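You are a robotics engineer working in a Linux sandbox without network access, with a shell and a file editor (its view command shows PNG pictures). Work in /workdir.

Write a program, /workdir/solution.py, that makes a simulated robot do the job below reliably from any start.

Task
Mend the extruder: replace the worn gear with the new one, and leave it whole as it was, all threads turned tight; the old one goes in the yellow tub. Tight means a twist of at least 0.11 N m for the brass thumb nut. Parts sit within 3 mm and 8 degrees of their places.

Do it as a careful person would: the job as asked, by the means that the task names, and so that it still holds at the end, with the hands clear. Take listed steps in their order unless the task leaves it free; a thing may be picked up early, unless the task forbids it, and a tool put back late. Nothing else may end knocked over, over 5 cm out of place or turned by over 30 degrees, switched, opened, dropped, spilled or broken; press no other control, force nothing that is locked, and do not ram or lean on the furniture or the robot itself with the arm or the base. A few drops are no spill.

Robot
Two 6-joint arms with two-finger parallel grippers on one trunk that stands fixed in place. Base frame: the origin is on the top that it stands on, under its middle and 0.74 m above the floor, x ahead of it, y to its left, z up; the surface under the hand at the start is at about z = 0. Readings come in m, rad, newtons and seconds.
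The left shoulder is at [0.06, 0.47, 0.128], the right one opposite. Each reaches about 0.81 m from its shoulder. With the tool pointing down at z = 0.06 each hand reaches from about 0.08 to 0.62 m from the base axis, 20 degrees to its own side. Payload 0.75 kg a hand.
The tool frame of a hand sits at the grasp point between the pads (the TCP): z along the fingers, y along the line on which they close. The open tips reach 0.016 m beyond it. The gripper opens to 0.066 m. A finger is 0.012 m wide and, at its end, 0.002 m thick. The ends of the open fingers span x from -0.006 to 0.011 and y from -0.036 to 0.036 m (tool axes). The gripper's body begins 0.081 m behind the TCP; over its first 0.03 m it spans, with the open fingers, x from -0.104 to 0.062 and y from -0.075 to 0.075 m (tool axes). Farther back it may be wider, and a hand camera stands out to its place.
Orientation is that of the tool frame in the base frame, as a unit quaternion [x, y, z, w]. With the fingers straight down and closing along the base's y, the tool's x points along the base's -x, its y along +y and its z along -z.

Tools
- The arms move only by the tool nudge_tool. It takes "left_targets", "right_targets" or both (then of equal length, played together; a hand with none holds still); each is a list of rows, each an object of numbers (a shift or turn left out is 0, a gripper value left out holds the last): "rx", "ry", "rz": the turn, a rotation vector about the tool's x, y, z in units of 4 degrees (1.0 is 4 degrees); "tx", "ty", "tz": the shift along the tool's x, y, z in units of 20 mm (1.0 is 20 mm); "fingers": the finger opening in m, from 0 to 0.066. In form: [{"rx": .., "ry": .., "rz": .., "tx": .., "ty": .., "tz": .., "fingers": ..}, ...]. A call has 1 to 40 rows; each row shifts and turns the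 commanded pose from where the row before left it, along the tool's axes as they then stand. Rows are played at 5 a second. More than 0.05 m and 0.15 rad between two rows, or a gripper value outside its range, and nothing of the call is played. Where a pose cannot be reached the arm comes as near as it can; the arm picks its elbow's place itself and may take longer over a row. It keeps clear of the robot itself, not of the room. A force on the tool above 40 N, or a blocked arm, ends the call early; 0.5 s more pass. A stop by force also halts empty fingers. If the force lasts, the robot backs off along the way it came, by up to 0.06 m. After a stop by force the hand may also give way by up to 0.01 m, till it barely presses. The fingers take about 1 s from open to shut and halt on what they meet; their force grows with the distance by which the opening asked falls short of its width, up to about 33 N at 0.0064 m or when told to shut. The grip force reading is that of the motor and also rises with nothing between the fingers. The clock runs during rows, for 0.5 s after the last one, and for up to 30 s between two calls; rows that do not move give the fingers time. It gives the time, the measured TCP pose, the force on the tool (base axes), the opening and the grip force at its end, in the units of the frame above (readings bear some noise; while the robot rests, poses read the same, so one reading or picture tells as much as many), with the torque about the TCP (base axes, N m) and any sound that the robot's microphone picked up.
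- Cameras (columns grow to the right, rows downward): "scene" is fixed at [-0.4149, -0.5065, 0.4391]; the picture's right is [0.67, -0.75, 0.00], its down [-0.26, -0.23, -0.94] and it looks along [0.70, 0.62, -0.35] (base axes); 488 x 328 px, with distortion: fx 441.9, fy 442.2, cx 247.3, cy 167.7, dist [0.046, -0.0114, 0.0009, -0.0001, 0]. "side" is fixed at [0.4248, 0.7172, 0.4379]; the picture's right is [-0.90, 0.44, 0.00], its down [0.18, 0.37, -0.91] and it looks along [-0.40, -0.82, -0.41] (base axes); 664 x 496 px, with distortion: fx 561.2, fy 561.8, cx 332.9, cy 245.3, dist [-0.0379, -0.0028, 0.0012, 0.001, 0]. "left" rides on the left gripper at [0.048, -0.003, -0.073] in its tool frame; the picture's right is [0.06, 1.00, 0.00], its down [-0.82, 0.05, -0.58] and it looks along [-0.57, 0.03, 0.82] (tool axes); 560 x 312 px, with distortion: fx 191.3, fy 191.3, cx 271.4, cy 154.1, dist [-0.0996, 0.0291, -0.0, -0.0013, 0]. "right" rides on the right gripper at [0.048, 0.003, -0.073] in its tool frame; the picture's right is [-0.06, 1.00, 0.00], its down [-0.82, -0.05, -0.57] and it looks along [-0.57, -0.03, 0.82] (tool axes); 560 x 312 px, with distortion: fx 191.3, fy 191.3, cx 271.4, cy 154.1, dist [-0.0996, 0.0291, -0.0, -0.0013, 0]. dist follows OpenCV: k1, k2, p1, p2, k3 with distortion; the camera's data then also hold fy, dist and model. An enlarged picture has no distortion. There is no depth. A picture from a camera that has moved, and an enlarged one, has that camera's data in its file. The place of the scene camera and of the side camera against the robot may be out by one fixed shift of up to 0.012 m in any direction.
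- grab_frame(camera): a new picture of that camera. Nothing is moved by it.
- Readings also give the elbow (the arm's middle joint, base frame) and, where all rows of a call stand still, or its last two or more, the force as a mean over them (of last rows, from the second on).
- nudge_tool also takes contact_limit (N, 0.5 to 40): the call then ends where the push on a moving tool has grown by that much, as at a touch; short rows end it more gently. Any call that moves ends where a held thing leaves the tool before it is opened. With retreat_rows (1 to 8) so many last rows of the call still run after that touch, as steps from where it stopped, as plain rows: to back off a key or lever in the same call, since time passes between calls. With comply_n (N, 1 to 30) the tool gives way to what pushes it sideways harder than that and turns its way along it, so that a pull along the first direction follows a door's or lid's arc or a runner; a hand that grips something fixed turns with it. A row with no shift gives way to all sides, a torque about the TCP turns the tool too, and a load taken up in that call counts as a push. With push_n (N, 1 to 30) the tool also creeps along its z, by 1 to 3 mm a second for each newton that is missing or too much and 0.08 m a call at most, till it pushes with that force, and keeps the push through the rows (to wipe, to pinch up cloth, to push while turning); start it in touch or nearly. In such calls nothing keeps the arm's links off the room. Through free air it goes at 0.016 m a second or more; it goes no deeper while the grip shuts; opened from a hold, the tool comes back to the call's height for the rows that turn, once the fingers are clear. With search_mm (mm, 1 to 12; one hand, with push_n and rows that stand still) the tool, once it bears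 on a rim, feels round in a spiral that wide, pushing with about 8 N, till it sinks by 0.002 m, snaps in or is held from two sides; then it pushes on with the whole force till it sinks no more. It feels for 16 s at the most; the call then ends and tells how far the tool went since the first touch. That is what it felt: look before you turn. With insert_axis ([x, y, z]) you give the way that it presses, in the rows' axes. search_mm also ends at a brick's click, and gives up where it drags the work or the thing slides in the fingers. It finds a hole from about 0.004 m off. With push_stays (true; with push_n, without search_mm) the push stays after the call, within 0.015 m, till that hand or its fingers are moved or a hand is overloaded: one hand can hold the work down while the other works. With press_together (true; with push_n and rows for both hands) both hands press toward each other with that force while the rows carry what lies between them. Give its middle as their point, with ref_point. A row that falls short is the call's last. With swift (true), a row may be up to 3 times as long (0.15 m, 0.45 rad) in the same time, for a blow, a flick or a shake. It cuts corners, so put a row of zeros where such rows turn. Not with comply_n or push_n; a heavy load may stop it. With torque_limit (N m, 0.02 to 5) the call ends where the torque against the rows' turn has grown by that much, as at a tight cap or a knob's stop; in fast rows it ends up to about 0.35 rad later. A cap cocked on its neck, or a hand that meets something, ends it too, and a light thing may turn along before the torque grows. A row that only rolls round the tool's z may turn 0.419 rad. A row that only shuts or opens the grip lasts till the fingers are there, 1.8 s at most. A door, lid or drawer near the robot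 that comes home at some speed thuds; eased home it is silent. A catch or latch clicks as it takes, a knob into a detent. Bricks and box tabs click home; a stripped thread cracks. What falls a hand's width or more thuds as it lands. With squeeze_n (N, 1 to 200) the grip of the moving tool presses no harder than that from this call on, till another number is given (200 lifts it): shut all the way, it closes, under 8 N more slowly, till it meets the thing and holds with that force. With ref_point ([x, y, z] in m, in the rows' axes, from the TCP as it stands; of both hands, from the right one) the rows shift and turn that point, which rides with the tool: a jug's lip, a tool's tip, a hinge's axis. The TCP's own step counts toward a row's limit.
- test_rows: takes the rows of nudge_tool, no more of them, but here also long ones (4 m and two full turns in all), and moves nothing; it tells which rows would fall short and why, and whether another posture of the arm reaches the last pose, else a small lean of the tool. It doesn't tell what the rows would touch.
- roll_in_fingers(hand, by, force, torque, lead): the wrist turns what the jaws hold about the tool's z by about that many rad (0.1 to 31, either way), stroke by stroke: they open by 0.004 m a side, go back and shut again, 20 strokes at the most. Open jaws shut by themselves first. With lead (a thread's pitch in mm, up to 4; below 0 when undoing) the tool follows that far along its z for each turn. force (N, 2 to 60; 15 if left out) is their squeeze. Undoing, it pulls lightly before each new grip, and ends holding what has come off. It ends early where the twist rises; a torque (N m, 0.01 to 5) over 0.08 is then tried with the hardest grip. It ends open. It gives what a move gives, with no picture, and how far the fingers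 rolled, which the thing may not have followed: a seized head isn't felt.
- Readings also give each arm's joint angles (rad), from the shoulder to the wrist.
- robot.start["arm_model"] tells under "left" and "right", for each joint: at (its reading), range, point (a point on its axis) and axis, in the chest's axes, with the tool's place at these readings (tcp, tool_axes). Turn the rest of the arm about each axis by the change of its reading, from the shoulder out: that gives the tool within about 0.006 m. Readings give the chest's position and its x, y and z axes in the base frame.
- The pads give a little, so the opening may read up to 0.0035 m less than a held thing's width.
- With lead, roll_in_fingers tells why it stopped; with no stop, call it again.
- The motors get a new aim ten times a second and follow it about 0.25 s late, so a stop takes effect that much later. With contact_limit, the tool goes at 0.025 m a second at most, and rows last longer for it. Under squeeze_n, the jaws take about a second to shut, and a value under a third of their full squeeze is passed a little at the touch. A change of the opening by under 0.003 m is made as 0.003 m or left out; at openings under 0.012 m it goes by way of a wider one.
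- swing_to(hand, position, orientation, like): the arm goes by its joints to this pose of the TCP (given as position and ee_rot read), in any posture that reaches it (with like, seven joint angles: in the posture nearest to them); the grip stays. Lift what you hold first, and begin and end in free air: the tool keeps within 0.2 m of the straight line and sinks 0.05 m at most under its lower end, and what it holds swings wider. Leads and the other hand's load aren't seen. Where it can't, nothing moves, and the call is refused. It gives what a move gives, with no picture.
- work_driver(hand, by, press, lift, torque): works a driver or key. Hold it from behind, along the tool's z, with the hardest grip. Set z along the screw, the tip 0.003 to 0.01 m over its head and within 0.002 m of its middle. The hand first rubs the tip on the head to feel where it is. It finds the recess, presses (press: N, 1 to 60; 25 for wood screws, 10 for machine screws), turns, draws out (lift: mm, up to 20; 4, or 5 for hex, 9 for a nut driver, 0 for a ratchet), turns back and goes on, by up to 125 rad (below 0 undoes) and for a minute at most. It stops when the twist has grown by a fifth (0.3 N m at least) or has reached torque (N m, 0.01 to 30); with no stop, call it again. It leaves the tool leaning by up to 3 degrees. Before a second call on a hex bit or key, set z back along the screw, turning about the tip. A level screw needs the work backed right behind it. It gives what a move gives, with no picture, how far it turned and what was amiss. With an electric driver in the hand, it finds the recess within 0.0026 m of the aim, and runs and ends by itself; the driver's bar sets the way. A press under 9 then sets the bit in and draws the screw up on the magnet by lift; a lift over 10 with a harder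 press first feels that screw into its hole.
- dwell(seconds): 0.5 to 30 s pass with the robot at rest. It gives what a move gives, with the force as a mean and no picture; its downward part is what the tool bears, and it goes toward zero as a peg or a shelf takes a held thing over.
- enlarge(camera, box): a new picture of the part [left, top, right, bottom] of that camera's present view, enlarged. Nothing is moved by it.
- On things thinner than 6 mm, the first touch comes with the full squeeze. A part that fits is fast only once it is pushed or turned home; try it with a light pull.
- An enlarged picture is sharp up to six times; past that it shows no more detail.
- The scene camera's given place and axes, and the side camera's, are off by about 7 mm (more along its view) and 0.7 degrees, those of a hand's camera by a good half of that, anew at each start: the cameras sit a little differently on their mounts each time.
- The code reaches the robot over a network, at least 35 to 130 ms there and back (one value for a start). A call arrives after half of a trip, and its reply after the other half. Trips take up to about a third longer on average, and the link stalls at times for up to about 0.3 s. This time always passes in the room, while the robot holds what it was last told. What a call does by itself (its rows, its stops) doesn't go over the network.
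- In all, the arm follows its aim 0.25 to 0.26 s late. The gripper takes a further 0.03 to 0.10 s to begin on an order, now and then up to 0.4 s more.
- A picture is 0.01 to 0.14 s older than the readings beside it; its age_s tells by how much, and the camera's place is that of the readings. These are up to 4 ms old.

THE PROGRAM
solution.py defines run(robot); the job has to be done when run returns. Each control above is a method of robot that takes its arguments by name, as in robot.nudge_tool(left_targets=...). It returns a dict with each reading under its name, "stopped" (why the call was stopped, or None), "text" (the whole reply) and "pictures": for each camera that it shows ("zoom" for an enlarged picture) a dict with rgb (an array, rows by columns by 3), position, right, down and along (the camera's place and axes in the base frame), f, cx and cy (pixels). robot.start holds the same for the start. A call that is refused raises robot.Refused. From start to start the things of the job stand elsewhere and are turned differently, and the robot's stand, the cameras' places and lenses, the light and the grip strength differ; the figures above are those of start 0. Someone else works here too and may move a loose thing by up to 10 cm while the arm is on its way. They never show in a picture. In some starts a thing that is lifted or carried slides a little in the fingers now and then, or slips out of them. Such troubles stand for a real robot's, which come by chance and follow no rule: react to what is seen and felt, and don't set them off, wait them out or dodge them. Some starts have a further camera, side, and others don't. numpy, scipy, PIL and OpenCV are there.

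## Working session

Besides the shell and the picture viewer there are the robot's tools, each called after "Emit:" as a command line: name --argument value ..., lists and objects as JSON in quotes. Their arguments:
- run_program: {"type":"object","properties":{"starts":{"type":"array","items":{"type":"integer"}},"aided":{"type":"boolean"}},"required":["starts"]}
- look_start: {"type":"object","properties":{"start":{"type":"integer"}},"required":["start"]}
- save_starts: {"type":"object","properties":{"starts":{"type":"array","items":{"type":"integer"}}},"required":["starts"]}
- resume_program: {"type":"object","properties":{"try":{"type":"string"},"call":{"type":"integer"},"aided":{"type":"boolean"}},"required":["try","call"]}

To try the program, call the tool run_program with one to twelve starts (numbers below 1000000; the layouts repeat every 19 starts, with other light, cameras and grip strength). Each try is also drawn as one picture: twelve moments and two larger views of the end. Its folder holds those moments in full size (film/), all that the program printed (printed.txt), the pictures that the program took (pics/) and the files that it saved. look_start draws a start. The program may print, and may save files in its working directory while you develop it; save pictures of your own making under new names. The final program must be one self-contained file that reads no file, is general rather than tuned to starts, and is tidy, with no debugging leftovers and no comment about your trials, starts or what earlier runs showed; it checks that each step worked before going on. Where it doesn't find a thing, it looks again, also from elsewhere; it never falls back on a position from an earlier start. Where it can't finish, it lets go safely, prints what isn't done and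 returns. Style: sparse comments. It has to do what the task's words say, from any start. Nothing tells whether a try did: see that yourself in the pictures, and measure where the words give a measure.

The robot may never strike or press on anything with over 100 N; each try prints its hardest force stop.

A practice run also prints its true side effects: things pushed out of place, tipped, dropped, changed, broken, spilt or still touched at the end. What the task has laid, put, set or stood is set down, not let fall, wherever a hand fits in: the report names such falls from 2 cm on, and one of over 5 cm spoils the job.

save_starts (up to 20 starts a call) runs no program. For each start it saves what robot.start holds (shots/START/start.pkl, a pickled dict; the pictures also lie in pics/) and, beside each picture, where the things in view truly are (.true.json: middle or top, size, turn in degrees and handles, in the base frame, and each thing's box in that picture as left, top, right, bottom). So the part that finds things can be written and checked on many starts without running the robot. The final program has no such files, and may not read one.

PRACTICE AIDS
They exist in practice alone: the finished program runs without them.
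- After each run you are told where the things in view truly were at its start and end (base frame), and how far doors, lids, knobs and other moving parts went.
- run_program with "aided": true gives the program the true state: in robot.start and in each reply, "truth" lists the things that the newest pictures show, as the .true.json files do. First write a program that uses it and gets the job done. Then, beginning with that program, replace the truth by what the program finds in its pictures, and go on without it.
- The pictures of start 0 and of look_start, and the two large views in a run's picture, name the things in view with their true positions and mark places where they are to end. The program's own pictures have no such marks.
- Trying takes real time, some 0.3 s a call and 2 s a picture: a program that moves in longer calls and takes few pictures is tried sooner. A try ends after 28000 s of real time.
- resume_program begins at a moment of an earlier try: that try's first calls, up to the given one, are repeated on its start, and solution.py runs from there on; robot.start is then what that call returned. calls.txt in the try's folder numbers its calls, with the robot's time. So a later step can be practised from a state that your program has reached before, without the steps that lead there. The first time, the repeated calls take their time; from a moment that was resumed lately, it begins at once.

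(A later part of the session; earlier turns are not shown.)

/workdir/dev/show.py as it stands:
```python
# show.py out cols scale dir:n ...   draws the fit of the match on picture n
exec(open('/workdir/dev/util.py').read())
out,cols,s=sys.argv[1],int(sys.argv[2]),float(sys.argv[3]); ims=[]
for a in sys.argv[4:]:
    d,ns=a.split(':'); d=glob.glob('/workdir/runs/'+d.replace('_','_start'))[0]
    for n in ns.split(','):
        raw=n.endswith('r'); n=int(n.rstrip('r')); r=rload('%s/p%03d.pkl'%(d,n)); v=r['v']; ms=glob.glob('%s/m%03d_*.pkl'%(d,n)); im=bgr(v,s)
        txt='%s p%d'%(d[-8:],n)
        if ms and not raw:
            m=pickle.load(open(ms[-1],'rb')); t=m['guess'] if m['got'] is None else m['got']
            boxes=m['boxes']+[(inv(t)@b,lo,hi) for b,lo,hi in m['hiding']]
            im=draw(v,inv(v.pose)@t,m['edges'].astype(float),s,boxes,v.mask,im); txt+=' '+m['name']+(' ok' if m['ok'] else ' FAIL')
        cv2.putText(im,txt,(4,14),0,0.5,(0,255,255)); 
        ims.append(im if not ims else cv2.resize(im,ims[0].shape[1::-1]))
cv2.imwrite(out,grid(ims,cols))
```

Emit:
run_program --starts '[0,1,2,3,4,5,6,7]' --aided true

```text
start 0: the program ran to its end; ended at 985 s after 597 calls; force stops 0; side effects: none; picture: runs/027_start0/film.png
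truly, at the start (base frame, m): extruder motor middle [0.184, -0.008, 0.053], turned -44.0 degrees; idler lever middle [0.19, -0.024, 0.06], turned -44.0 degrees; aluminium spacer middle [0.162, -0.008, 0.06], turned -44.0 degrees; heat sink middle [0.184, -0.008, 0.076], turned -44.0 degrees; cooling fan middle [0.184, -0.008, 0.087], turned -44.0 degrees; fan guard middle [0.184, -0.008, 0.095], turned -44.0 degrees; new gear middle [0.281, 0.289, 0.012], turned -87.0 degrees; brass thumb nut middle [0.162, -0.008, 0.104], turned -44.0 degrees; brass thumb nut middle [0.206, -0.007, 0.104], turned -44.0 degrees; worn gear middle [0.184, -0.008, 0.06], turned -44.0 degrees; yellow tub top [0.196, -0.211, 0.004], turned -97.0 degrees; extruder leaflet middle [0.424, -0.04, 0.133], turned -96.0 degrees; spare part dish middle [0.281, 0.289, 0.006], turned -87.0 degrees; yellow tub middle [0.196, -0.211, 0.015], turned -97.0 degrees; teal t-shirt middle [0.357, -0.502, 0.048], its own corners (two of the hem, then the upper outer ends) [[0.263, -0.511, 0.007], [0.368, -0.483, 0.006], [0.277, -0.631, 0.016], [0.288, -0.443, 0.005]], the middle of its top edge [0.468, -0.535, 0.009], 12% lying open
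truly, at the end (base frame, m): extruder motor middle [0.184, -0.008, 0.053], turned -44.0 degrees; idler lever middle [0.187, -0.02, 0.063], turned -56.0 degrees; aluminium spacer middle [0.162, -0.007, 0.06], turned -43.0 degrees; heat sink middle [0.184, -0.008, 0.077], turned -45.0 degrees; cooling fan middle [0.224, 0.022, 0.017], turned -36.0 degrees; fan guard middle [0.102, 0.066, 0.003], turned 85.0 degrees; new gear middle [0.281, 0.289, 0.012], turned -87.0 degrees; brass thumb nut middle [0.224, -0.116, 0.007], turned -80.0 degrees; brass thumb nut middle [0.091, -0.099, 0.007], turned -142.0 degrees; worn gear middle [0.184, -0.008, 0.06], turned -44.0 degrees; yellow tub top [0.196, -0.211, 0.004], turned -97.0 degrees; extruder leaflet middle [0.424, -0.04, 0.133], turned -96.0 degrees; yellow tub middle [0.196, -0.211, 0.015], turned -97.0 degrees; spare part dish middle [0.281, 0.289, 0.006], turned -87.0 degrees
                                                                                                                                                                                                                                                                                                                                                                                                                                                                                                                                                                                                                                                                                                                                                                                                                                                                                                                                                                                                                                                                                                                                                                                                                                                                                                                                                                                                      
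TROUBLE inj 20
DROP guard p47-57 true [-95. -29. 3.] t180 found [-96. -27. 3.] t0
TROUBLE the guard can't be picked up
DROP guard p60-61 true [-95. -29. 3.] t180 found [-98. -27. 1.] t0
TROUBLE inj low
DROP fan p69-71 true [-6. 9. 98.] t38 found [-5. 8. 99.] t37
TROUBLE inj 40
DROP heat p84-97 true [114. -6. 6.] t0 found [110. -4. 6.] t0
TROUBLE inj 15
DROP heat p106-116 true [ 19. -61. 14.] t22 found [ 18. -60. 16.] t23
TROUBLE inj 46
DROP fan p135-136 true [ 8. 49. 17.] t0 found [ 6. 53. 11.] t0
TROUBLE the fan can't be picked up
DROP fan p139-140 true [ 8. 49. 17.] t0 found [ 6. 52. 15.] t0
TROUBLE the fan can't be picked up
DROP fan p143-144 true [ 8. 49. 17.] t0 found [ 6. 52. 14.] t0
TROUBLE the fan can't be picked up
DROP fan p147-148 true [ 8. 49. 17.] t0 found [ 6. 51. 14.] t0
TROUBLE the fan can't be picked up
DROP fan p151-152 true [ 8. 49. 17.] t0 found [ 6. 53. 14.] t0
TROUBLE the fan can't be picked up
DROP fan p155-156 true [ 8. 49. 17.] t0 found [ 6. 53. 14.] t0
TROUBLE the fan can't be picked up
DROP fan p159-160 true [ 8. 49. 17.] t0 found [ 6. 53. 12.] t0
TROUBLE the fan can't be picked up
fan can't be picked up

start 1: the program ran to its end; ended at 4738 s after 3069 calls; force stops 0; side effects: none; picture: runs/027_start1/film.png
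truly, at the start (base frame, m): extruder motor middle [0.153, -0.081, 0.053], turned -45.0 degrees; idler lever middle [0.159, -0.097, 0.06], turned -45.0 degrees; aluminium spacer middle [0.131, -0.081, 0.06], turned -45.0 degrees; heat sink middle [0.153, -0.081, 0.076], turned -45.0 degrees; cooling fan middle [0.153, -0.081, 0.087], turned -45.0 degrees; fan guard middle [0.153, -0.081, 0.095], turned -45.0 degrees; new gear middle [0.348, 0.274, 0.012], turned -91.0 degrees; brass thumb nut middle [0.131, -0.081, 0.104], turned -45.0 degrees; brass thumb nut middle [0.175, -0.081, 0.104], turned -45.0 degrees; worn gear middle [0.153, -0.081, 0.06], turned -45.0 degrees; yellow tub top [0.313, -0.285, 0.004], turned -99.0 degrees; yellow tub middle [0.313, -0.285, 0.015], turned -99.0 degrees; teal t-shirt middle [0.507, -0.552, 0.048], its own corners (two of the hem, then the upper outer ends) [[0.413, -0.561, 0.007], [0.517, -0.534, 0.006], [0.426, -0.682, 0.016], [0.438, -0.493, 0.005]], the middle of its top edge [0.617, -0.585, 0.009], 12% lying open; extruder leaflet middle [0.585, -0.052, 0.133], turned -93.0 degrees; wash basket middle [0.515, -0.575, 0.043], turned -90.0 degrees; spare part dish middle [0.348, 0.274, 0.006], turned -91.0 degrees
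truly, at the end (base frame, m): extruder motor middle [0.153, -0.081, 0.053], turned -45.0 degrees; idler lever middle [0.159, -0.097, 0.06], turned -45.0 degrees; aluminium spacer middle [0.131, -0.081, 0.06], turned -45.0 degrees; heat sink middle [0.197, 0.113, 0.006], turned 158.0 degrees; cooling fan middle [0.178, -0.204, 0.005], turned -112.0 degrees; fan guard middle [0.302, -0.088, 0.003], turned 120.0 degrees; new gear middle [0.348, 0.274, 0.012], turned -91.0 degrees; brass thumb nut middle [0.159, 0.02, 0.007], turned -89.0 degrees; brass thumb nut middle [0.3, -0.033, 0.007], turned -85.0 degrees; worn gear middle [0.153, -0.081, 0.06], turned -45.0 degrees; yellow tub top [0.313, -0.285, 0.004], turned -99.0 degrees; yellow tub middle [0.313, -0.285, 0.015], turned -99.0 degrees; spare part dish middle [0.348, 0.274, 0.006], turned -91.0 degrees; extruder leaflet middle [0.585, -0.052, 0.133], turned -93.0 degrees
                                                                                                                                                                                                                                                                                                                                                                                                                                                                                                                                                                                                                                                                                                                                                                                                                                                                                                                                                                                                                                                                                                                                          
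ROUBLE the heat sink has slipped out of the fingers
DROP heat p291-292 true [-106. 168. 6.] t180 found [112. 112. 3.] t0 BACK
DROP heat p301-302 true [-106. 168. 6.] t180 found [108. 100. -0.] t0 BACK
DROP heat p311-312 true [-106. 168. 6.] t180 found [109. 99. -1.] t0 BACK
DROP heat p321-322 true [-106. 168. 6.] t180 found [110. 101. -1.] t0 BACK
DROP heat p331-332 true [-106. 168. 6.] t180 found [108. 103. -1.] t0 BACK
DROP heat p341-342 true [-106. 168. 6.] t180 found [107. 102. -1.] t0 BACK
DROP heat p351-352 true [-106. 168. 6.] t180 found [107. 100. -0.] t0 BACK
TROUBLE the heat sink is out of reach
DROP heat p361-362 true [-106. 168. 6.] t180 found [110. 110. 0.] t0 BACK
DROP heat p371-372 true [-106. 168. 6.] t180 found [111. 102. -0.] t0 BACK
TROUBLE the heat sink has slipped out of the fingers
DROP heat p380-381 true [-106. 168. 6.] t180 found [108. 99. 1.] t0 BACK
DROP heat p390-391 true [-106. 168. 6.] t180 found [110. 102. -0.] t0 BACK
DROP heat p400-401 true [-106. 168. 6.] t180 found [108. 104. -1.] t0 BACK
DROP heat p410-411 true [-106. 168. 6.] t180 found [108. 102. -1.] t0 BACK
DROP heat p420-421 true [-106. 168. 6.] t180 found [105. 98. -3.] t0 BACK
DROP heat p430-431 true [-106. 168. 6.] t180 found [110. 105. -0.] t0 BACK
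DROP heat p440-441 true [-106. 168. 6.] t180 found [109. 102. -1.] t0 BACK
TROUBLE the heat sink is out of reach
heat sink is out of reach

start 2: the program ran to its end; ended at 4881 s after 3185 calls; force stops 8, the hardest at 43 N; side effects: none; picture: runs/027_start2/film.png
truly, at the start (base frame, m): extruder motor middle [0.245, -0.084, 0.053], turned -124.0 degrees; idler lever middle [0.23, -0.093, 0.06], turned -124.0 degrees; aluminium spacer middle [0.24, -0.063, 0.06], turned -124.0 degrees; heat sink middle [0.245, -0.084, 0.076], turned -124.0 degrees; cooling fan middle [0.245, -0.084, 0.087], turned -124.0 degrees; fan guard middle [0.245, -0.084, 0.095], turned -124.0 degrees; new gear middle [0.241, 0.195, 0.012], turned -128.0 degrees; brass thumb nut middle [0.24, -0.063, 0.104], turned -124.0 degrees; brass thumb nut middle [0.249, -0.106, 0.104], turned -124.0 degrees; worn gear middle [0.245, -0.084, 0.06], turned -124.0 degrees; yellow tub top [0.238, -0.277, 0.004], turned -107.0 degrees; extruder leaflet middle [0.453, -0.076, 0.133], turned -90.0 degrees; yellow tub middle [0.238, -0.277, 0.015], turned -107.0 degrees; spare part dish middle [0.241, 0.195, 0.006], turned -128.0 degrees; teal t-shirt middle [0.357, -0.602, 0.048], its own corners (two of the hem, then the upper outer ends) [[0.263, -0.611, 0.007], [0.368, -0.583, 0.006], [0.277, -0.731, 0.016], [0.288, -0.543, 0.005]], the middle of its top edge [0.468, -0.635, 0.009], 12% lying open; wash basket middle [0.365, -0.625, 0.043], turned -90.0 degrees
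truly, at the end (base frame, m): extruder motor middle [0.245, -0.085, 0.053], turned -124.0 degrees; idler lever middle [0.231, -0.092, 0.06], turned -127.0 degrees; aluminium spacer middle [0.241, -0.063, 0.06], turned -124.0 degrees; heat sink middle [0.105, -0.023, 0.006], turned 89.0 degrees; cooling fan middle [0.107, -0.1, 0.005], turned -129.0 degrees; fan guard middle [0.074, -0.173, 0.003], turned -33.0 degrees; new gear middle [0.241, 0.195, 0.012], turned -128.0 degrees; brass thumb nut middle [0.166, -0.026, 0.007], turned -102.0 degrees; brass thumb nut middle [0.151, -0.146, 0.007], turned -125.0 degrees; worn gear middle [0.245, -0.085, 0.06], turned -123.0 degrees; yellow tub top [0.238, -0.277, 0.004], turned -107.0 degrees; yellow tub middle [0.238, -0.277, 0.015], turned -107.0 degrees; spare part dish middle [0.241, 0.195, 0.006], turned -128.0 degrees
                                                                                                                                                                                                                                                                                                                                                                                                                                                                                                                                                                                                                                                                                                                                                                                                                                                                                                                                                                                                                                                                                                                                          
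] t0 found [175. -94. 1.] t0 BACK
DROP heat p312-313 true [ 27. -151. 6.] t0 found [175. -90. 1.] t0 BACK
DROP heat p322-323 true [ 27. -151. 6.] t0 found [174. -94. 1.] t0 BACK
DROP heat p332-333 true [ 27. -151. 6.] t0 found [175. -94. 1.] t0 BACK
DROP heat p342-343 true [ 27. -151. 6.] t0 found [174. -92. 1.] t0 BACK
DROP heat p352-353 true [ 27. -151. 6.] t0 found [174. -91. 1.] t0 BACK
TROUBLE the heat sink is out of reach
DROP heat p362-363 true [ 27. -151. 6.] t0 found [174. -95. 1.] t0 BACK
DROP heat p372-373 true [ 27. -151. 6.] t0 found [ 173. -101. 1.] t0 BACK
DROP heat p382-383 true [ 27. -151. 6.] t0 found [175. -89. 1.] t0 BACK
DROP heat p392-393 true [ 27. -151. 6.] t0 found [173. -91. 1.] t0 BACK
DROP heat p402-403 true [ 27. -151. 6.] t0 found [173. -92. 1.] t0 BACK
DROP heat p412-413 true [ 27. -151. 6.] t0 found [173. -93. -0.] t0 BACK
TROUBLE the heat sink is out of reach
DROP heat p422-423 true [ 27. -151. 6.] t0 found [171. -96. 0.] t0 BACK
DROP heat p432-433 true [ 27. -151. 6.] t0 found [172. -95. 1.] t0 BACK
DROP heat p442-443 true [ 27. -151. 6.] t0 found [176. -94. 0.] t0 BACK
DROP heat p452-453 true [ 27. -151. 6.] t0 found [174. -93. 1.] t0 BACK
DROP heat p462-463 true [ 27. -151. 6.] t0 found [171. -95. 1.] t0 BACK
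DROP heat p472-473 true [ 27. -151. 6.] t0 found [170. -94. 1.] t0 BACK
TROUBLE the heat sink is out of reach
heat sink is out of reach

start 3: the program ran to its end; ended at 5064 s after 3249 calls; force stops 34, the hardest at 52 N; side effects: none; picture: runs/027_start3/film.png
truly, at the start (base frame, m): extruder motor middle [0.287, -0.065, 0.053], turned -71.0 degrees; idler lever middle [0.285, -0.082, 0.06], turned -71.0 degrees; aluminium spacer middle [0.268, -0.055, 0.06], turned -71.0 degrees; heat sink middle [0.287, -0.065, 0.076], turned -71.0 degrees; cooling fan middle [0.287, -0.065, 0.087], turned -71.0 degrees; fan guard middle [0.287, -0.065, 0.095], turned -71.0 degrees; new gear middle [0.247, 0.238, 0.012], turned -81.0 degrees; brass thumb nut middle [0.268, -0.055, 0.104], turned -71.0 degrees; brass thumb nut middle [0.307, -0.075, 0.104], turned -71.0 degrees; worn gear middle [0.287, -0.065, 0.06], turned -71.0 degrees; yellow tub top [0.334, -0.258, 0.004], turned -96.0 degrees; extruder leaflet middle [0.506, 0.057, 0.133], turned -84.0 degrees; spare part dish middle [0.247, 0.238, 0.006], turned -81.0 degrees; yellow tub middle [0.334, -0.258, 0.015], turned -96.0 degrees
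truly, at the end (base frame, m): extruder motor middle [0.287, -0.065, 0.053], turned -71.0 degrees; idler lever middle [0.285, -0.083, 0.06], turned -71.0 degrees; aluminium spacer middle [0.267, -0.055, 0.06], turned -71.0 degrees; heat sink middle [0.238, -0.207, 0.006], turned 95.0 degrees; cooling fan middle [0.145, -0.022, 0.005], turned -101.0 degrees; fan guard middle [0.171, -0.209, 0.003], turned -176.0 degrees; new gear middle [0.247, 0.238, 0.012], turned -81.0 degrees; brass thumb nut middle [0.205, 0.006, 0.007], turned -50.0 degrees; brass thumb nut middle [0.249, 0.038, 0.007], turned -80.0 degrees; worn gear middle [0.287, -0.065, 0.06], turned -71.0 degrees; yellow tub top [0.334, -0.258, 0.004], turned -96.0 degrees; spare part dish middle [0.247, 0.238, 0.006], turned -81.0 degrees; yellow tub middle [0.334, -0.258, 0.015], turned -96.0 degrees; teal t-shirt middle [0.407, -0.552, 0.048], its own corners (two of the hem, then the upper outer ends) [[0.313, -0.561, 0.007], [0.417, -0.534, 0.006], [0.326, -0.682, 0.016], [0.338, -0.493, 0.005]], the middle of its top edge [0.517, -0.585, 0.009], 12% lying open
                                                                                                                                                                                                                                                                                                                                                                                                                                                                                                                                                                                                                                                                                                                                                                                                                                                                                                                                                                                                                                                                                                                                          
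6.] t0 found [ 98. -158. 5.] t0 BACK
DROP heat p362-363 true [118. -93. 6.] t0 found [ 97. -158. 5.] t0 BACK
DROP heat p372-373 true [118. -93. 6.] t0 found [ 96. -157. 5.] t0 BACK
DROP heat p382-383 true [118. -93. 6.] t0 found [ 93. -156. 4.] t0 BACK
DROP heat p392-393 true [118. -93. 6.] t0 found [ 96. -159. 4.] t0 BACK
DROP heat p402-403 true [118. -93. 6.] t0 found [ 98. -158. 4.] t0 BACK
TROUBLE the heat sink is out of reach
DROP heat p412-413 true [118. -93. 6.] t0 found [ 98. -157. 4.] t0 BACK
DROP heat p422-423 true [118. -93. 6.] t0 found [ 99. -158. 3.] t0 BACK
DROP heat p432-433 true [118. -93. 6.] t0 found [ 99. -162. 4.] t0 BACK
DROP heat p442-443 true [118. -93. 6.] t0 found [ 97. -157. 3.] t0 BACK
DROP heat p452-453 true [118. -93. 6.] t0 found [ 99. -160. 5.] t0 BACK
DROP heat p462-463 true [118. -93. 6.] t0 found [ 96. -157. 4.] t0 BACK
TROUBLE the heat sink is out of reach
DROP heat p472-473 true [118. -93. 6.] t0 found [ 98. -161. 5.] t0 BACK
DROP heat p482-483 true [118. -93. 6.] t0 found [ 98. -158. 5.] t0 BACK
DROP heat p492-493 true [118. -93. 6.] t0 found [ 96. -158. 4.] t0 BACK
DROP heat p502-503 true [118. -93. 6.] t0 found [ 98. -159. 4.] t0 BACK
DROP heat p512-513 true [118. -93. 6.] t0 found [ 99. -160. 5.] t0 BACK
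DROP heat p522-523 true [118. -93. 6.] t0 found [ 98. -160. 4.] t0 BACK
TROUBLE the heat sink is out of reach
heat sink is out of reach

start 4: the program ran to its end; ended at 993 s after 555 calls; force stops 1, the hardest at 52 N; side effects: ex fan is still touched; picture: runs/027_start4/film.png
truly, at the start (base frame, m): extruder motor middle [0.214, -0.04, 0.053], turned -102.0 degrees; idler lever middle [0.203, -0.053, 0.06], turned -102.0 degrees; aluminium spacer middle [0.202, -0.021, 0.06], turned -102.0 degrees; heat sink middle [0.214, -0.04, 0.076], turned -102.0 degrees; cooling fan middle [0.214, -0.04, 0.087], turned -102.0 degrees; fan guard middle [0.214, -0.04, 0.095], turned -102.0 degrees; new gear middle [0.289, 0.274, 0.012], turned -80.0 degrees; brass thumb nut middle [0.202, -0.021, 0.104], turned -102.0 degrees; brass thumb nut middle [0.226, -0.058, 0.104], turned -102.0 degrees; worn gear middle [0.214, -0.04, 0.06], turned -102.0 degrees; yellow tub top [0.245, -0.247, 0.004], turned -95.0 degrees; yellow tub middle [0.245, -0.247, 0.015], turned -95.0 degrees; extruder leaflet middle [0.49, -0.031, 0.133], turned -88.0 degrees; spare part dish middle [0.289, 0.274, 0.006], turned -80.0 degrees; teal t-shirt middle [0.407, -0.552, 0.048], its own corners (two of the hem, then the upper outer ends) [[0.313, -0.561, 0.007], [0.417, -0.534, 0.006], [0.326, -0.682, 0.016], [0.338, -0.493, 0.005]], the middle of its top edge [0.517, -0.585, 0.009], 12% lying open
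truly, at the end (base frame, m): extruder motor middle [0.212, -0.04, 0.053], turned -101.0 degrees; idler lever middle [0.202, -0.054, 0.06], turned -101.0 degrees; aluminium spacer middle [0.2, -0.022, 0.06], turned -125.0 degrees; heat sink middle [0.213, -0.041, 0.076], turned 79.0 degrees; cooling fan middle [0.039, -0.267, 0.011], turned -57.0 degrees; fan guard middle [0.303, -0.135, 0.003], turned -92.0 degrees; new gear middle [0.289, 0.274, 0.012], turned -80.0 degrees; brass thumb nut middle [0.12, -0.114, 0.007], turned -116.0 degrees; brass thumb nut middle [0.148, 0.074, 0.007], turned -57.0 degrees; worn gear middle [0.212, -0.04, 0.06], turned -101.0 degrees; yellow tub top [0.259, -0.243, 0.004], turned -96.0 degrees; yellow tub middle [0.259, -0.243, 0.015], turned -96.0 degrees; spare part dish middle [0.289, 0.274, 0.006], turned -80.0 degrees
                                                                                                                                                                                                                                                                                                                                                                                                                                                                                                                                                                                                                                                                                                                                                                                                                                                                                                                                                                                                                                                                                                                                                                                                                                                                                                                                                                                                                                                                                                                                                                                  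                                                                                                                                                                                                                                                                                                                                                                                                                                                                        
TROUBLE inj 71
DROP guard p47-48 true [-73. 29. 12.] t25 found [-76. 26. 13.] t24
TROUBLE inj low
DROP fan p61-63 true [ 9. -4. 104.] t46 found [ 10. -6. 104.] t46
TROUBLE inj 32
DROP heat p71-85 true [ 34. 112. 10.] t7 found [ 34. 109. 9.] t7
TROUBLE inj 36
DROP heat p94-105 true [-73. -59. 13.] t159 found [-79. -62. 8.] t19 BACK
DROP heat p114-115 true [261. 204. 6.] t0 found [255. 208. 8.] t0
TROUBLE inj 48
DROP fan p129-130 true [ 35. -99. 5.] t180 found [ 34. -102. 3.] t5 BACK
found no way there; nothing moved

start 5: the program ran to its end; ended at 5292 s after 3351 calls; force stops 1, the hardest at 40 N; side effects: none; picture: runs/027_start5/film.png
truly, at the start (base frame, m): extruder motor middle [0.25, -0.054, 0.053], turned -102.0 degrees; idler lever middle [0.239, -0.067, 0.06], turned -102.0 degrees; aluminium spacer middle [0.238, -0.035, 0.06], turned -102.0 degrees; heat sink middle [0.25, -0.054, 0.076], turned -102.0 degrees; cooling fan middle [0.25, -0.054, 0.087], turned -102.0 degrees; fan guard middle [0.25, -0.054, 0.095], turned -102.0 degrees; new gear middle [0.128, 0.19, 0.012], turned -123.0 degrees; brass thumb nut middle [0.238, -0.035, 0.104], turned -102.0 degrees; brass thumb nut middle [0.262, -0.072, 0.104], turned -102.0 degrees; worn gear middle [0.25, -0.054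, 0.06], turned -102.0 degrees; yellow tub top [0.225, -0.266, 0.004], turned -111.0 degrees; extruder leaflet middle [0.43, 0.005, 0.133], turned -90.0 degrees; yellow tub middle [0.225, -0.266, 0.015], turned -111.0 degrees; spare part dish middle [0.128, 0.19, 0.006], turned -123.0 degrees; teal t-shirt middle [0.307, -0.552, 0.048], its own corners (two of the hem, then the upper outer ends) [[0.213, -0.561, 0.007], [0.317, -0.534, 0.006], [0.226, -0.682, 0.016], [0.238, -0.493, 0.005]], the middle of its top edge [0.417, -0.585, 0.009], 12% lying open; wash basket middle [0.315, -0.575, 0.043], turned -90.0 degrees
truly, at the end (base frame, m): extruder motor middle [0.25, -0.054, 0.053], turned -102.0 degrees; idler lever middle [0.239, -0.068, 0.06], turned -102.0 degrees; aluminium spacer middle [0.238, -0.035, 0.06], turned -104.0 degrees; heat sink middle [0.228, -0.059, 0.077], turned -103.0 degrees; cooling fan middle [0.135, 0.065, 0.005], turned -7.0 degrees; fan guard middle [0.078, -0.162, 0.003], turned -123.0 degrees; new gear middle [0.128, 0.19, 0.012], turned -123.0 degrees; brass thumb nut middle [0.165, 0.004, 0.007], turned -81.0 degrees; brass thumb nut middle [0.149, -0.13, 0.007], turned -107.0 degrees; worn gear middle [0.25, -0.054, 0.06], turned -102.0 degrees; yellow tub top [0.225, -0.266, 0.004], turned -111.0 degrees; yellow tub middle [0.225, -0.266, 0.015], turned -111.0 degrees; spare part dish middle [0.128, 0.19, 0.006], turned -123.0 degrees; teal t-shirt middle [0.307, -0.552, 0.048], its own corners (two of the hem, then the upper outer ends) [[0.213, -0.561, 0.007], [0.317, -0.534, 0.006], [0.226, -0.682, 0.016], [0.238, -0.493, 0.005]], the middle of its top edge [0.417, -0.585, 0.009], 12% lying open
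                                                                                                                                                                                                                                                                                                                                                                                                                                                                                                                                                                                                                                                                                                                                                                                                                                                                                                                                                                                                                                                                                                                                          
. -20. 77.] t102 found [ 139. -142. -1.] t0 BACK
DROP heat p378-379 true [ 9. -20. 77.] t102 found [ 141. -142. -0.] t0 BACK
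DROP heat p388-389 true [ 9. -20. 77.] t102 found [ 145. -134. -0.] t0 BACK
DROP heat p398-399 true [ 9. -20. 77.] t102 found [ 143. -144. -0.] t0 BACK
DROP heat p408-409 true [ 9. -20. 77.] t102 found [ 143. -141. -1.] t0 BACK
TROUBLE the heat sink is out of reach
DROP heat p418-419 true [ 9. -20. 77.] t102 found [ 140. -141. -1.] t0 BACK
DROP heat p428-429 true [ 9. -20. 77.] t102 found [ 138. -140. -0.] t0 BACK
DROP heat p438-439 true [ 9. -20. 77.] t102 found [ 140. -144. -0.] t0 BACK
DROP heat p448-449 true [ 9. -20. 77.] t102 found [ 141. -141. 0.] t0 BACK
DROP heat p458-459 true [ 9. -20. 77.] t102 found [ 140. -141. 0.] t0 BACK
DROP heat p468-469 true [ 9. -20. 77.] t102 found [ 145. -136. -0.] t0 BACK
TROUBLE the heat sink is out of reach
DROP heat p478-479 true [ 9. -20. 77.] t102 found [ 141. -142. -1.] t0 BACK
DROP heat p488-489 true [ 9. -20. 77.] t102 found [ 139. -141. -0.] t0 BACK
DROP heat p498-499 true [ 9. -20. 77.] t102 found [ 142. -142. 0.] t0 BACK
DROP heat p508-509 true [ 9. -20. 77.] t102 found [ 142. -144. -1.] t0 BACK
DROP heat p518-519 true [ 9. -20. 77.] t102 found [ 146. -146. 0.] t0 BACK
DROP heat p528-529 true [ 9. -20. 77.] t102 found [ 142. -146. -0.] t0 BACK
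TROUBLE the heat sink is out of reach
heat sink is out of reach

start 6: the program ran to its end; ended at 4126 s after 2124 calls; force stops 0; side effects: none; picture: runs/027_start6/film.png
truly, at the start (base frame, m): extruder motor middle [0.211, 0.017, 0.053], turned -101.0 degrees; idler lever middle [0.2, 0.004, 0.06], turned -101.0 degrees; aluminium spacer middle [0.199, 0.036, 0.06], turned -101.0 degrees; heat sink middle [0.211, 0.017, 0.076], turned -101.0 degrees; cooling fan middle [0.211, 0.017, 0.087], turned -101.0 degrees; fan guard middle [0.211, 0.017, 0.095], turned -101.0 degrees; new gear middle [0.162, 0.193, 0.012], turned -73.0 degrees; brass thumb nut middle [0.199, 0.036, 0.104], turned -101.0 degrees; brass thumb nut middle [0.223, -0.001, 0.104], turned -101.0 degrees; worn gear middle [0.211, 0.017, 0.06], turned -101.0 degrees; yellow tub top [0.203, -0.288, 0.004], turned -64.0 degrees; extruder leaflet middle [0.446, -0.059, 0.133], turned -96.0 degrees; spare part dish middle [0.162, 0.193, 0.006], turned -73.0 degrees; yellow tub middle [0.203, -0.288, 0.015], turned -64.0 degrees
truly, at the end (base frame, m): extruder motor middle [0.213, 0.019, 0.053], turned -100.0 degrees; idler lever middle [0.203, 0.006, 0.06], turned -103.0 degrees; aluminium spacer middle [0.2, 0.037, 0.06], turned -99.0 degrees; heat sink middle [0.055, -0.171, 0.006], turned -105.0 degrees; cooling fan middle [0.122, 0.08, 0.005], turned -52.0 degrees; fan guard middle [0.274, 0.247, 0.003], turned 14.0 degrees; new gear middle [0.162, 0.193, 0.012], turned -73.0 degrees; brass thumb nut middle [0.255, 0.126, 0.007], turned -106.0 degrees; brass thumb nut middle [0.138, -0.055, 0.007], turned -159.0 degrees; worn gear middle [0.213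, 0.019, 0.06], turned -99.0 degrees; yellow tub top [0.203, -0.288, 0.004], turned -64.0 degrees; spare part dish middle [0.162, 0.193, 0.006], turned -73.0 degrees; yellow tub middle [0.203, -0.288, 0.015], turned -64.0 degrees; teal t-shirt middle [0.357, -0.552, 0.048], its own corners (two of the hem, then the upper outer ends) [[0.263, -0.561, 0.007], [0.367, -0.534, 0.006], [0.276, -0.682, 0.016], [0.288, -0.493, 0.005]], the middle of its top edge [0.467, -0.585, 0.009], 12% lying open; wash basket middle [0.365, -0.575, 0.043], turned -90.0 degrees
                                                                                                                                                                                                                                                                                                                                                                                                                                                                                                                                                                                                                                                                                                                                                                                                                                                                                                                                                                                                                                                                                                                                          
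-387 true [ 215. -123. 6.] t180 found [-236. 17. 6.] t0 BACK
DROP heat p396-397 true [ 215. -123. 6.] t180 found [-236. 21. 6.] t0 BACK
DROP heat p406-407 true [ 215. -123. 6.] t180 found [-235. 18. 6.] t0 BACK
DROP heat p416-417 true [ 215. -123. 6.] t180 found [-236. 21. 6.] t0 BACK
DROP heat p426-427 true [ 215. -123. 6.] t180 found [-238. 21. 6.] t0 BACK
TROUBLE the heat sink is out of reach
DROP heat p436-437 true [ 215. -123. 6.] t180 found [-240. 28. 6.] t0 BACK
DROP heat p446-447 true [ 215. -123. 6.] t180 found [-234. 24. 6.] t0 BACK
DROP heat p456-457 true [ 215. -123. 6.] t180 found [-235. 22. 6.] t0 BACK
DROP heat p466-467 true [ 215. -123. 6.] t180 found [-233. 22. 6.] t0 BACK
DROP heat p476-477 true [ 215. -123. 6.] t180 found [-234. 21. 6.] t0 BACK
DROP heat p486-487 true [ 215. -123. 6.] t180 found [-236. 19. 6.] t0 BACK
TROUBLE the heat sink is out of reach
DROP heat p496-497 true [ 215. -123. 6.] t180 found [-232. 20. 7.] t0 BACK
DROP heat p506-507 true [ 215. -123. 6.] t180 found [-235. 18. 6.] t0 BACK
DROP heat p516-517 true [ 215. -123. 6.] t180 found [-235. 22. 6.] t0 BACK
DROP heat p526-527 true [ 215. -123. 6.] t180 found [-235. 19. 5.] t0 BACK
DROP heat p536-537 true [ 215. -123. 6.] t180 found [-237. 22. 6.] t0 BACK
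DROP heat p546-547 true [ 215. -123. 6.] t180 found [-236. 22. 5.] t0 BACK
TROUBLE the heat sink is out of reach
heat sink is out of reach

start 7: the program ran to its end; ended at 4403 s after 2523 calls; force stops 26, the hardest at 52 N; side effects: none; picture: runs/027_start7/film.png
truly, at the start (base frame, m): extruder motor middle [0.206, 0.009, 0.053], turned -80.0 degrees; idler lever middle [0.201, -0.008, 0.06], turned -80.0 degrees; aluminium spacer middle [0.188, 0.022, 0.06], turned -80.0 degrees; heat sink middle [0.206, 0.009, 0.076], turned -80.0 degrees; cooling fan middle [0.206, 0.009, 0.087], turned -80.0 degrees; fan guard middle [0.206, 0.009, 0.095], turned -80.0 degrees; new gear middle [0.219, 0.229, 0.012], turned -123.0 degrees; brass thumb nut middle [0.188, 0.022, 0.104], turned -80.0 degrees; brass thumb nut middle [0.224, -0.003, 0.104], turned -80.0 degrees; worn gear middle [0.206, 0.009, 0.06], turned -80.0 degrees; yellow tub top [0.24, -0.193, 0.004], turned -87.0 degrees; yellow tub middle [0.24, -0.193, 0.015], turned -87.0 degrees; extruder leaflet middle [0.5, -0.042, 0.133], turned -87.0 degrees; spare part dish middle [0.219, 0.229, 0.006], turned -123.0 degrees; teal t-shirt middle [0.407, -0.502, 0.048], its own corners (two of the hem, then the upper outer ends) [[0.313, -0.511, 0.007], [0.417, -0.484, 0.006], [0.326, -0.632, 0.016], [0.338, -0.443, 0.005]], the middle of its top edge [0.517, -0.535, 0.009], 12% lying open; wash basket middle [0.415, -0.525, 0.043], turned -90.0 degrees
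truly, at the end (base frame, m): extruder motor middle [0.207, 0.01, 0.053], turned -79.0 degrees; idler lever middle [0.202, -0.007, 0.06], turned -79.0 degrees; aluminium spacer middle [0.188, 0.022, 0.06], turned -79.0 degrees; heat sink middle [0.255, 0.069, 0.015], turned -90.0 degrees; cooling fan middle [0.178, 0.116, 0.005], turned 140.0 degrees; fan guard middle [0.06, 0.224, 0.003], turned 31.0 degrees; new gear middle [0.219, 0.229, 0.012], turned -123.0 degrees; brass thumb nut middle [0.116, 0.087, 0.007], turned -103.0 degrees; brass thumb nut middle [0.238, 0.114, 0.007], turned -91.0 degrees; worn gear middle [0.207, 0.01, 0.06], turned -79.0 degrees; yellow tub top [0.24, -0.193, 0.004], turned -87.0 degrees; spare part dish middle [0.219, 0.229, 0.006], turned -123.0 degrees; teal t-shirt middle [0.407, -0.502, 0.048], its own corners (two of the hem, then the upper outer ends) [[0.313, -0.511, 0.007], [0.417, -0.484, 0.006], [0.326, -0.632, 0.016], [0.338, -0.443, 0.005]], the middle of its top edge [0.517, -0.535, 0.009], 12% lying open; yellow tub middle [0.24, -0.193, 0.015], turned -87.0 degrees; wash basket middle [0.415, -0.525, 0.043], turned -90.0 degrees
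                                                                                                                                                                                                                                                                                                                                                                                                                                                                                                                                                                                                                                                                                                                                                                                                                                                                                                                                                                                                                                                                                                                                          
-244. -97. 8.] t0 BACK
DROP heat p261-268 true [-49. 58. 15.] t22 found [-239. -100. 4.] t0 BACK
TROUBLE the heat sink is out of reach
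DROP heat p277-278 true [-49. 58. 15.] t22 found [-243. -95. 7.] t0 BACK
DROP heat p287-288 true [-49. 58. 15.] t22 found [-244. -97. 7.] t0 BACK
DROP heat p297-298 true [-49. 58. 15.] t22 found [-241. -98. 8.] t0 BACK
DROP heat p307-313 true [-49. 58. 15.] t22 found [-240. -97. 3.] t0 BACK
DROP heat p322-323 true [-49. 58. 15.] t22 found [-242. -99. 8.] t0 BACK
DROP heat p332-338 true [-49. 58. 15.] t22 found [-240. -94. 3.] t0 BACK
TROUBLE the heat sink is out of reach
DROP heat p347-348 true [-49. 58. 15.] t22 found [-243. -97. 8.] t0 BACK
DROP heat p357-363 true [-49. 58. 15.] t22 found [-238. -95. 3.] t0 BACK
DROP heat p372-373 true [-49. 58. 15.] t22 found [-241. -98. 8.] t0 BACK
DROP heat p382-388 true [-49. 58. 15.] t22 found [-239. -95. 4.] t0 BACK
DROP heat p397-398 true [-49. 58. 15.] t22 found [-242. -95. 8.] t0 BACK
DROP heat p407-413 true [-49. 58. 15.] t22 found [-240. -96. 4.] t0 BACK
TROUBLE the heat sink is out of reach
DROP heat p422-428 true [-49. 58. 15.] t22 found [-246. -101. 2.] t0 BACK
DROP heat p437-443 true [-49. 58. 15.] t22 found [-238. -97. 3.] t0 BACK
DROP heat p452-453 true [-49. 58. 15.] t22 found [-243. -97. 9.] t0 BACK
TROUBLE the heat sink has slipped out of the fingers
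heat sink has slipped out of the fingers
```

```bash
cd /workdir; for s in 1 2 3 5 6 7; do echo == $s; grep -E "DROP|TROUBLE|turn_over" runs/027_start$s/printed.txt | cut -c1-130 | awk '/turn_over/{n++} n<4' | head -22; done
```

```text
== 1
 319 c198 TROUBLE inj 72
 324 c203 DROP guard p48-49 true [-28. -83.   3.] t0 found [-30. -81.  -2.] t5
 423 c261 TROUBLE inj low
 426 c267 DROP fan p62-64 true [ 13. -19.  85.] t5 found [ 13. -20.  84.] t0
 439 c273  TROUBLE the fan can't be picked up
 444 c280 DROP fan p67-69 true [ 13. -19.  85.] t5 found [ 14. -18.  85.] t0
 498 c315 TROUBLE inj low
 554 c332 DROP heat  p77-87 true [-106.  168.    6.] t180 found [113.  25.   6.] t0 BACK
 591 c357 turn_over R
 663 c405  DROP heat  p96-97 true [-106.  168.    6.] t180 found [107.  99.  -1.] t0 BACK
 708 c433 turn_over R
 783 c482  DROP heat  p106-107 true [-106.  168.    6.] t180 found [111. 100.  -1.] t0 BACK
 830 c511 turn_over R
 908 c563  DROP heat  p116-117 true [-106.  168.    6.] t180 found [110. 102.  -1.] t0 BACK
== 2
 315 c199 TROUBLE inj 59
 319 c204 DROP guard p47-48 true [  0. -66.  10.] t18 found [ -1. -69.  10.] t16
 394 c249 TROUBLE inj 73
 398 c254 DROP fan p56-57 true [76. 36. 13.] t23 found [75. 35. 14.] t21
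 467 c301 TROUBLE inj 16
 524 c318 DROP heat  p65-75 true [  27. -151.    6.] t0 found [-106.  -61.    5.] t0 BACK
 560 c342 turn_over R
 638 c392  DROP heat  p84-85 true [  27. -151.    6.] t0 found [175. -96.   1.] t0 BACK
 674 c415 turn_over R
 750 c466  DROP heat  p94-95 true [  27. -151.    6.] t0 found [175. -92.   1.] t0 BACK
 786 c489 turn_over R
 856 c536  DROP heat  p104-105 true [  27. -151.    6.] t0 found [174. -92.   1.] t0 BACK
== 3
 280 c173 TROUBLE inj 29
 314 c190 DROP guard p47-57 true [ 96. -41.   3.] t0 found [ 95. -41.   3.] t0
 379 c227 TROUBLE inj low
 382 c233 DROP fan p65-67 true [11. -5. 98.] t36 found [11. -6. 96.] t35
 427 c264 TROUBLE inj low
 482 c282 DROP heat  p75-86 true [ 4. 85.  6.] t180 found [ 3. 84. 10.] t0 BACK
 518 c299 turn_over R
 580 c335  DROP heat  p95-96 true [  91. -152.    6.] t0 found [  39. -135.    4.] t0 BACK
 618 c359 turn_over R
 642 c374   TROUBLE the heat sink can't be picked up
 647 c379 DROP heat  p104-105 true [  91. -154.    6.] t0 found [  93. -161.   16.] t0 BACK
 673 c392 turn_over R
 730 c428  DROP heat  p114-116 true [  86. -152.   10.] t168 found [  86. -156.   13.] t12 BACK
== 5
 283 c172 TROUBLE inj 42
 342 c195 DROP guard p47-62 true [-12.  58.  12.] t156 found [-10.  59.   7.] t23
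 435 c251 TROUBLE inj 22
 460 c269 DROP fan p75-86 true [ 0. -1. 87.] t0 found [-147.   54.   19.] t55
 564 c327 TROUBLE inj 8
 628 c344 DROP heat  p99-109 true [-0.  0. 76.] t0 found [  38. -108.    1.] t0 BACK
 664 c367 turn_over R
 741 c416  DROP heat  p118-119 true [  9. -20.  77.] t102 found [ 140. -137.   -0.] t0 BACK
 779 c440 turn_over R
 850 c487  DROP heat  p128-129 true [  9. -20.  77.] t102 found [ 137. -137.    0.] t0 BACK
 889 c510 turn_over R
 960 c557  DROP heat  p138-139 true [  9. -20.  77.] t102 found [ 137. -136.    0.] t0 BACK
== 6
 287 c182 TROUBLE inj 22
 323 c199 DROP guard p47-57 true [ 9. 78.  3.] t180 found [13. 83. -1.] t6
 397 c244 TROUBLE inj 61
 400 c249 DROP fan p65-66 true [-57. -16.  17.] t0 found [-55. -13.  18.] t0
 488 c311 TROUBLE inj 28
 570 c334 DROP heat  p79-94 true [94. -8.  6.] t180 found [93. -8.  6.] t0 BACK
 601 c347 turn_over R
 662 c384  DROP heat  p103-104 true [147. -41.   6.] t0 found [150. -40.   5.] t0
 760 c447 TROUBLE inj low
1156 c549 DROP heat  p118-194 true [ 215. -123.    6.] t180 found [ -35. -118.    7.] t0 BACK
1172 c554  TROUBLE the heat sink can't be picked up
1467 c629 DROP heat  p196-250 true [ 215. -123.    6.] t180 found [ -35. -113.    2.] t0 BACK
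1487 c634  TROUBLE the heat sink can't be picked up
2076 c774 DROP heat  p252-355 true [ 215. -123.    6.] t180 found [-160.   27.    3.] t0 BACK
2133 c801 turn_over L
2158 c816   TROUBLE the heat sink can't be picked up
2164 c821 DROP heat  p363-364 true [ 215. -123.    6.] t180 found [-196.   64.    9.] t0 BACK
2179 c825  TROUBLE the heat sink can't be picked up
2183 c830 DROP heat  p366-367 true [ 215. -123.    6.] t180 found [-194.   66.    4.] t0 BACK
2227 c859 turn_over L
2304 c909  DROP heat  p376-377 true [ 215. -123.    6.] t180 found [-231.   20.    5.] t0 BACK
== 7
 311 c191 TROUBLE inj low
 314 c197 DROP guard p47-49 true [-11.  13.  95.] t0 found [-12.  13.  94.] t0
 373 c230 TROUBLE inj 44
 397 c244 DROP fan p57-65 true [-28. 108.  10.] t167 found [-4.  6. 89.] t27 BACK
 408 c247  TROUBLE the fan can't be picked up
 427 c261 DROP fan p67-75 true [-28. 108.  10.] t167 found [-4.  7. 91.] t28 BACK
 436 c264  TROUBLE the fan can't be picked up
 486 c288 DROP fan p77-93 true [-28. 108.  10.] t167 found [-27. 111.   4.] t10 BACK
 507 c299 turn_over L
 573 c336  DROP fan p102-103 true [-188.  -99.    5.] t0 found [-188.  -96.    5.] t0
 633 c372 TROUBLE inj 57
 637 c377 DROP heat  p111-112 true [-10.  60.  16.] t10 found [-47.  86.   6.] t0 BACK
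 698 c409  TROUBLE the heat sink can't be picked up
 705 c415 DROP heat  p115-116 true [-49.  58.  15.] t22 found [-80. 101.   5.] t0 BACK
 748 c441 turn_over L
 831 c492  DROP heat  p125-126 true [-49.  58.  15.] t22 found [-242.  -96.    8.] t0 BACK
 872 c516 turn_over L
 987 c573  DROP heat  p135-141 true [-49.  58.  15.] t22 found [-242.  -97.    4.] t0 BACK
```

```bash
cd /workdir && grep -E " p0(7[5-9]|8[0-6]|99) | p10[0-9] " runs/027_start5/printed.txt | cut -c1-170; python3 dev/show.py pics/m.png 3 0.8 027_5:75,76,77r,79,86r,99,100,101r,109r
```

```text
 438 c255   p075 extruder FAIL sh 0.61 n 153 (244.8 -58.1 1.3 y78.4 t0.5) d [-0.34  0.21  0.85  0.5   0.69 -0.01]
 438 c256   p076 fan FAIL sh 0.28 n 28 (246.2 -66.8 83.8 y78.9 t0.5) d [-8.02 -3.17  1.46 -0.04 -0.02  0.5 ]
 438 c257  p077 examine (244.7 -58.4 88.4 y78.4 t0.4) False 0.58 (236.2 -69.6 94.0 y78.2 t25.0) | 0.00 (236.8 -69.5 89.3 y78.4 t6.3)
 445 c259   p078 extruder FAIL sh 0.55 n 123 (245.1 -58.5 2.4 y78.4 t0.8) d [-0.68 -0.18  1.96 -0.6   0.23 -0.02]
 445 c260   p079 fan FAIL sh 0.23 n 23 (246.3 -64.3 78.1 y78.8 t0.4) d [-5.55 -2.67 -4.31 -0.01  0.03  0.38]
 445 c261  p080 examine (244.7 -58.4 88.4 y78.4 t0.4) False 0.00 (254.0 -81.1 94.0 y78.7 t18.1) | 0.00 (254.2 -78.3 90.0 y78.0 t5.4)
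 453 c263   p081 extruder FAIL sh 0.62 n 162 (245.2 -58.3 1.7 y78.5 t0.6) d [-0.42 -0.27  1.31  0.27  0.99  0.05]
 453 c264   p082 fan FAIL sh 0.41 n 41 (244.9 -67.2 88.1 y78.8 t0.4) d [-8.58 -1.96  5.75  0.04  0.04  0.37]
 453 c265  p083 examine (244.7 -58.4 88.4 y78.4 t0.4) False 0.61 (244.2 -66.7 91.0 y71.0 t19.0) | 0.00 (242.9 -68.6 92.8 y78.6 t1.4)
 460 c268  p085 examine (131.3 -80.5 5.0 y50.0 t0.0) False 0.58 (133.9 -81.0 11.2 y51.2 t19.4) | 0.80 (136.5 -77.7 8.8 y53.1 t23.8)
 460 c269  p086 examine (335.3 83.5 5.0 y20.0 t0.0) True 0.87 (331.6 75.1 16.3 y-0.8 t55.1)
 567 c331   p099 extruder FAIL sh 0.50 n 188 (244.9 -57.4 0.7 y78.5 t0.7) d [ 0.16  0.24 -0.25  0.1  -0.01  0.19]
 567 c332   p100 heat sink FAIL sh 0.14 n 28 (245.3 -61.1 68.6 y78.5 t0.8) d [-2.55 -1.37 -2.33  0.09 -0.09  0.22]
 567 c333  p101 examine (244.4 -58.4 76.9 y78.3 t0.8) False 0.00 (260.2 -67.5 76.3 y73.7 t9.8) | 0.00 (236.4 -68.0 80.7 y42.5 t3.1)
 585 c335   p102 extruder FAIL sh 0.50 n 176 (244.7 -58.5 2.1 y78.3 t0.4) d [-0.94  0.19  1.2  -0.02  0.81  0.04]
 585 c336   p103 heat sink FAIL sh 0.15 n 31 (245.9 -61.9 69.5 y79.0 t0.7) d [-3.18 -2.08 -1.42 -0.03  0.05  0.64]
 585 c337  p104 examine (244.4 -58.4 76.9 y78.3 t0.8) False 0.00 (231.9 -57.3 71.8 y157.0 t5.4) | 0.00 (253.8 -78.3 79.8 y58.7 t3.5)
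 606 c339   p105 extruder FAIL sh 0.52 n 200 (245.1 -57.9 1.3 y78.5 t1.3) d [-0.31 -0.03  0.36 -0.75  0.04  0.21]
 606 c340   p106 heat sink FAIL sh 0.23 n 46 (250.8 -59.4 66.9 y77.1 t0.7) d [ 0.23 -6.35 -4.03  0.17  0.01 -1.17]
 606 c341  p107 examine (244.4 -58.4 76.9 y78.3 t0.8) False 0.00 (223.8 -64.7 82.6 y118.3 t9.8) | 0.00 (236.0 -65.1 74.7 y106.5 t3.6)
 628 c344  p109 examine (133.4 -78.7 5.0 y50.0 t0.0) True 0.48 (124.6 -77.5 -1.2 y62.6 t44.6) | 0.88 (131.2 -73.2 -4.3 y50.2 t0.6)
```

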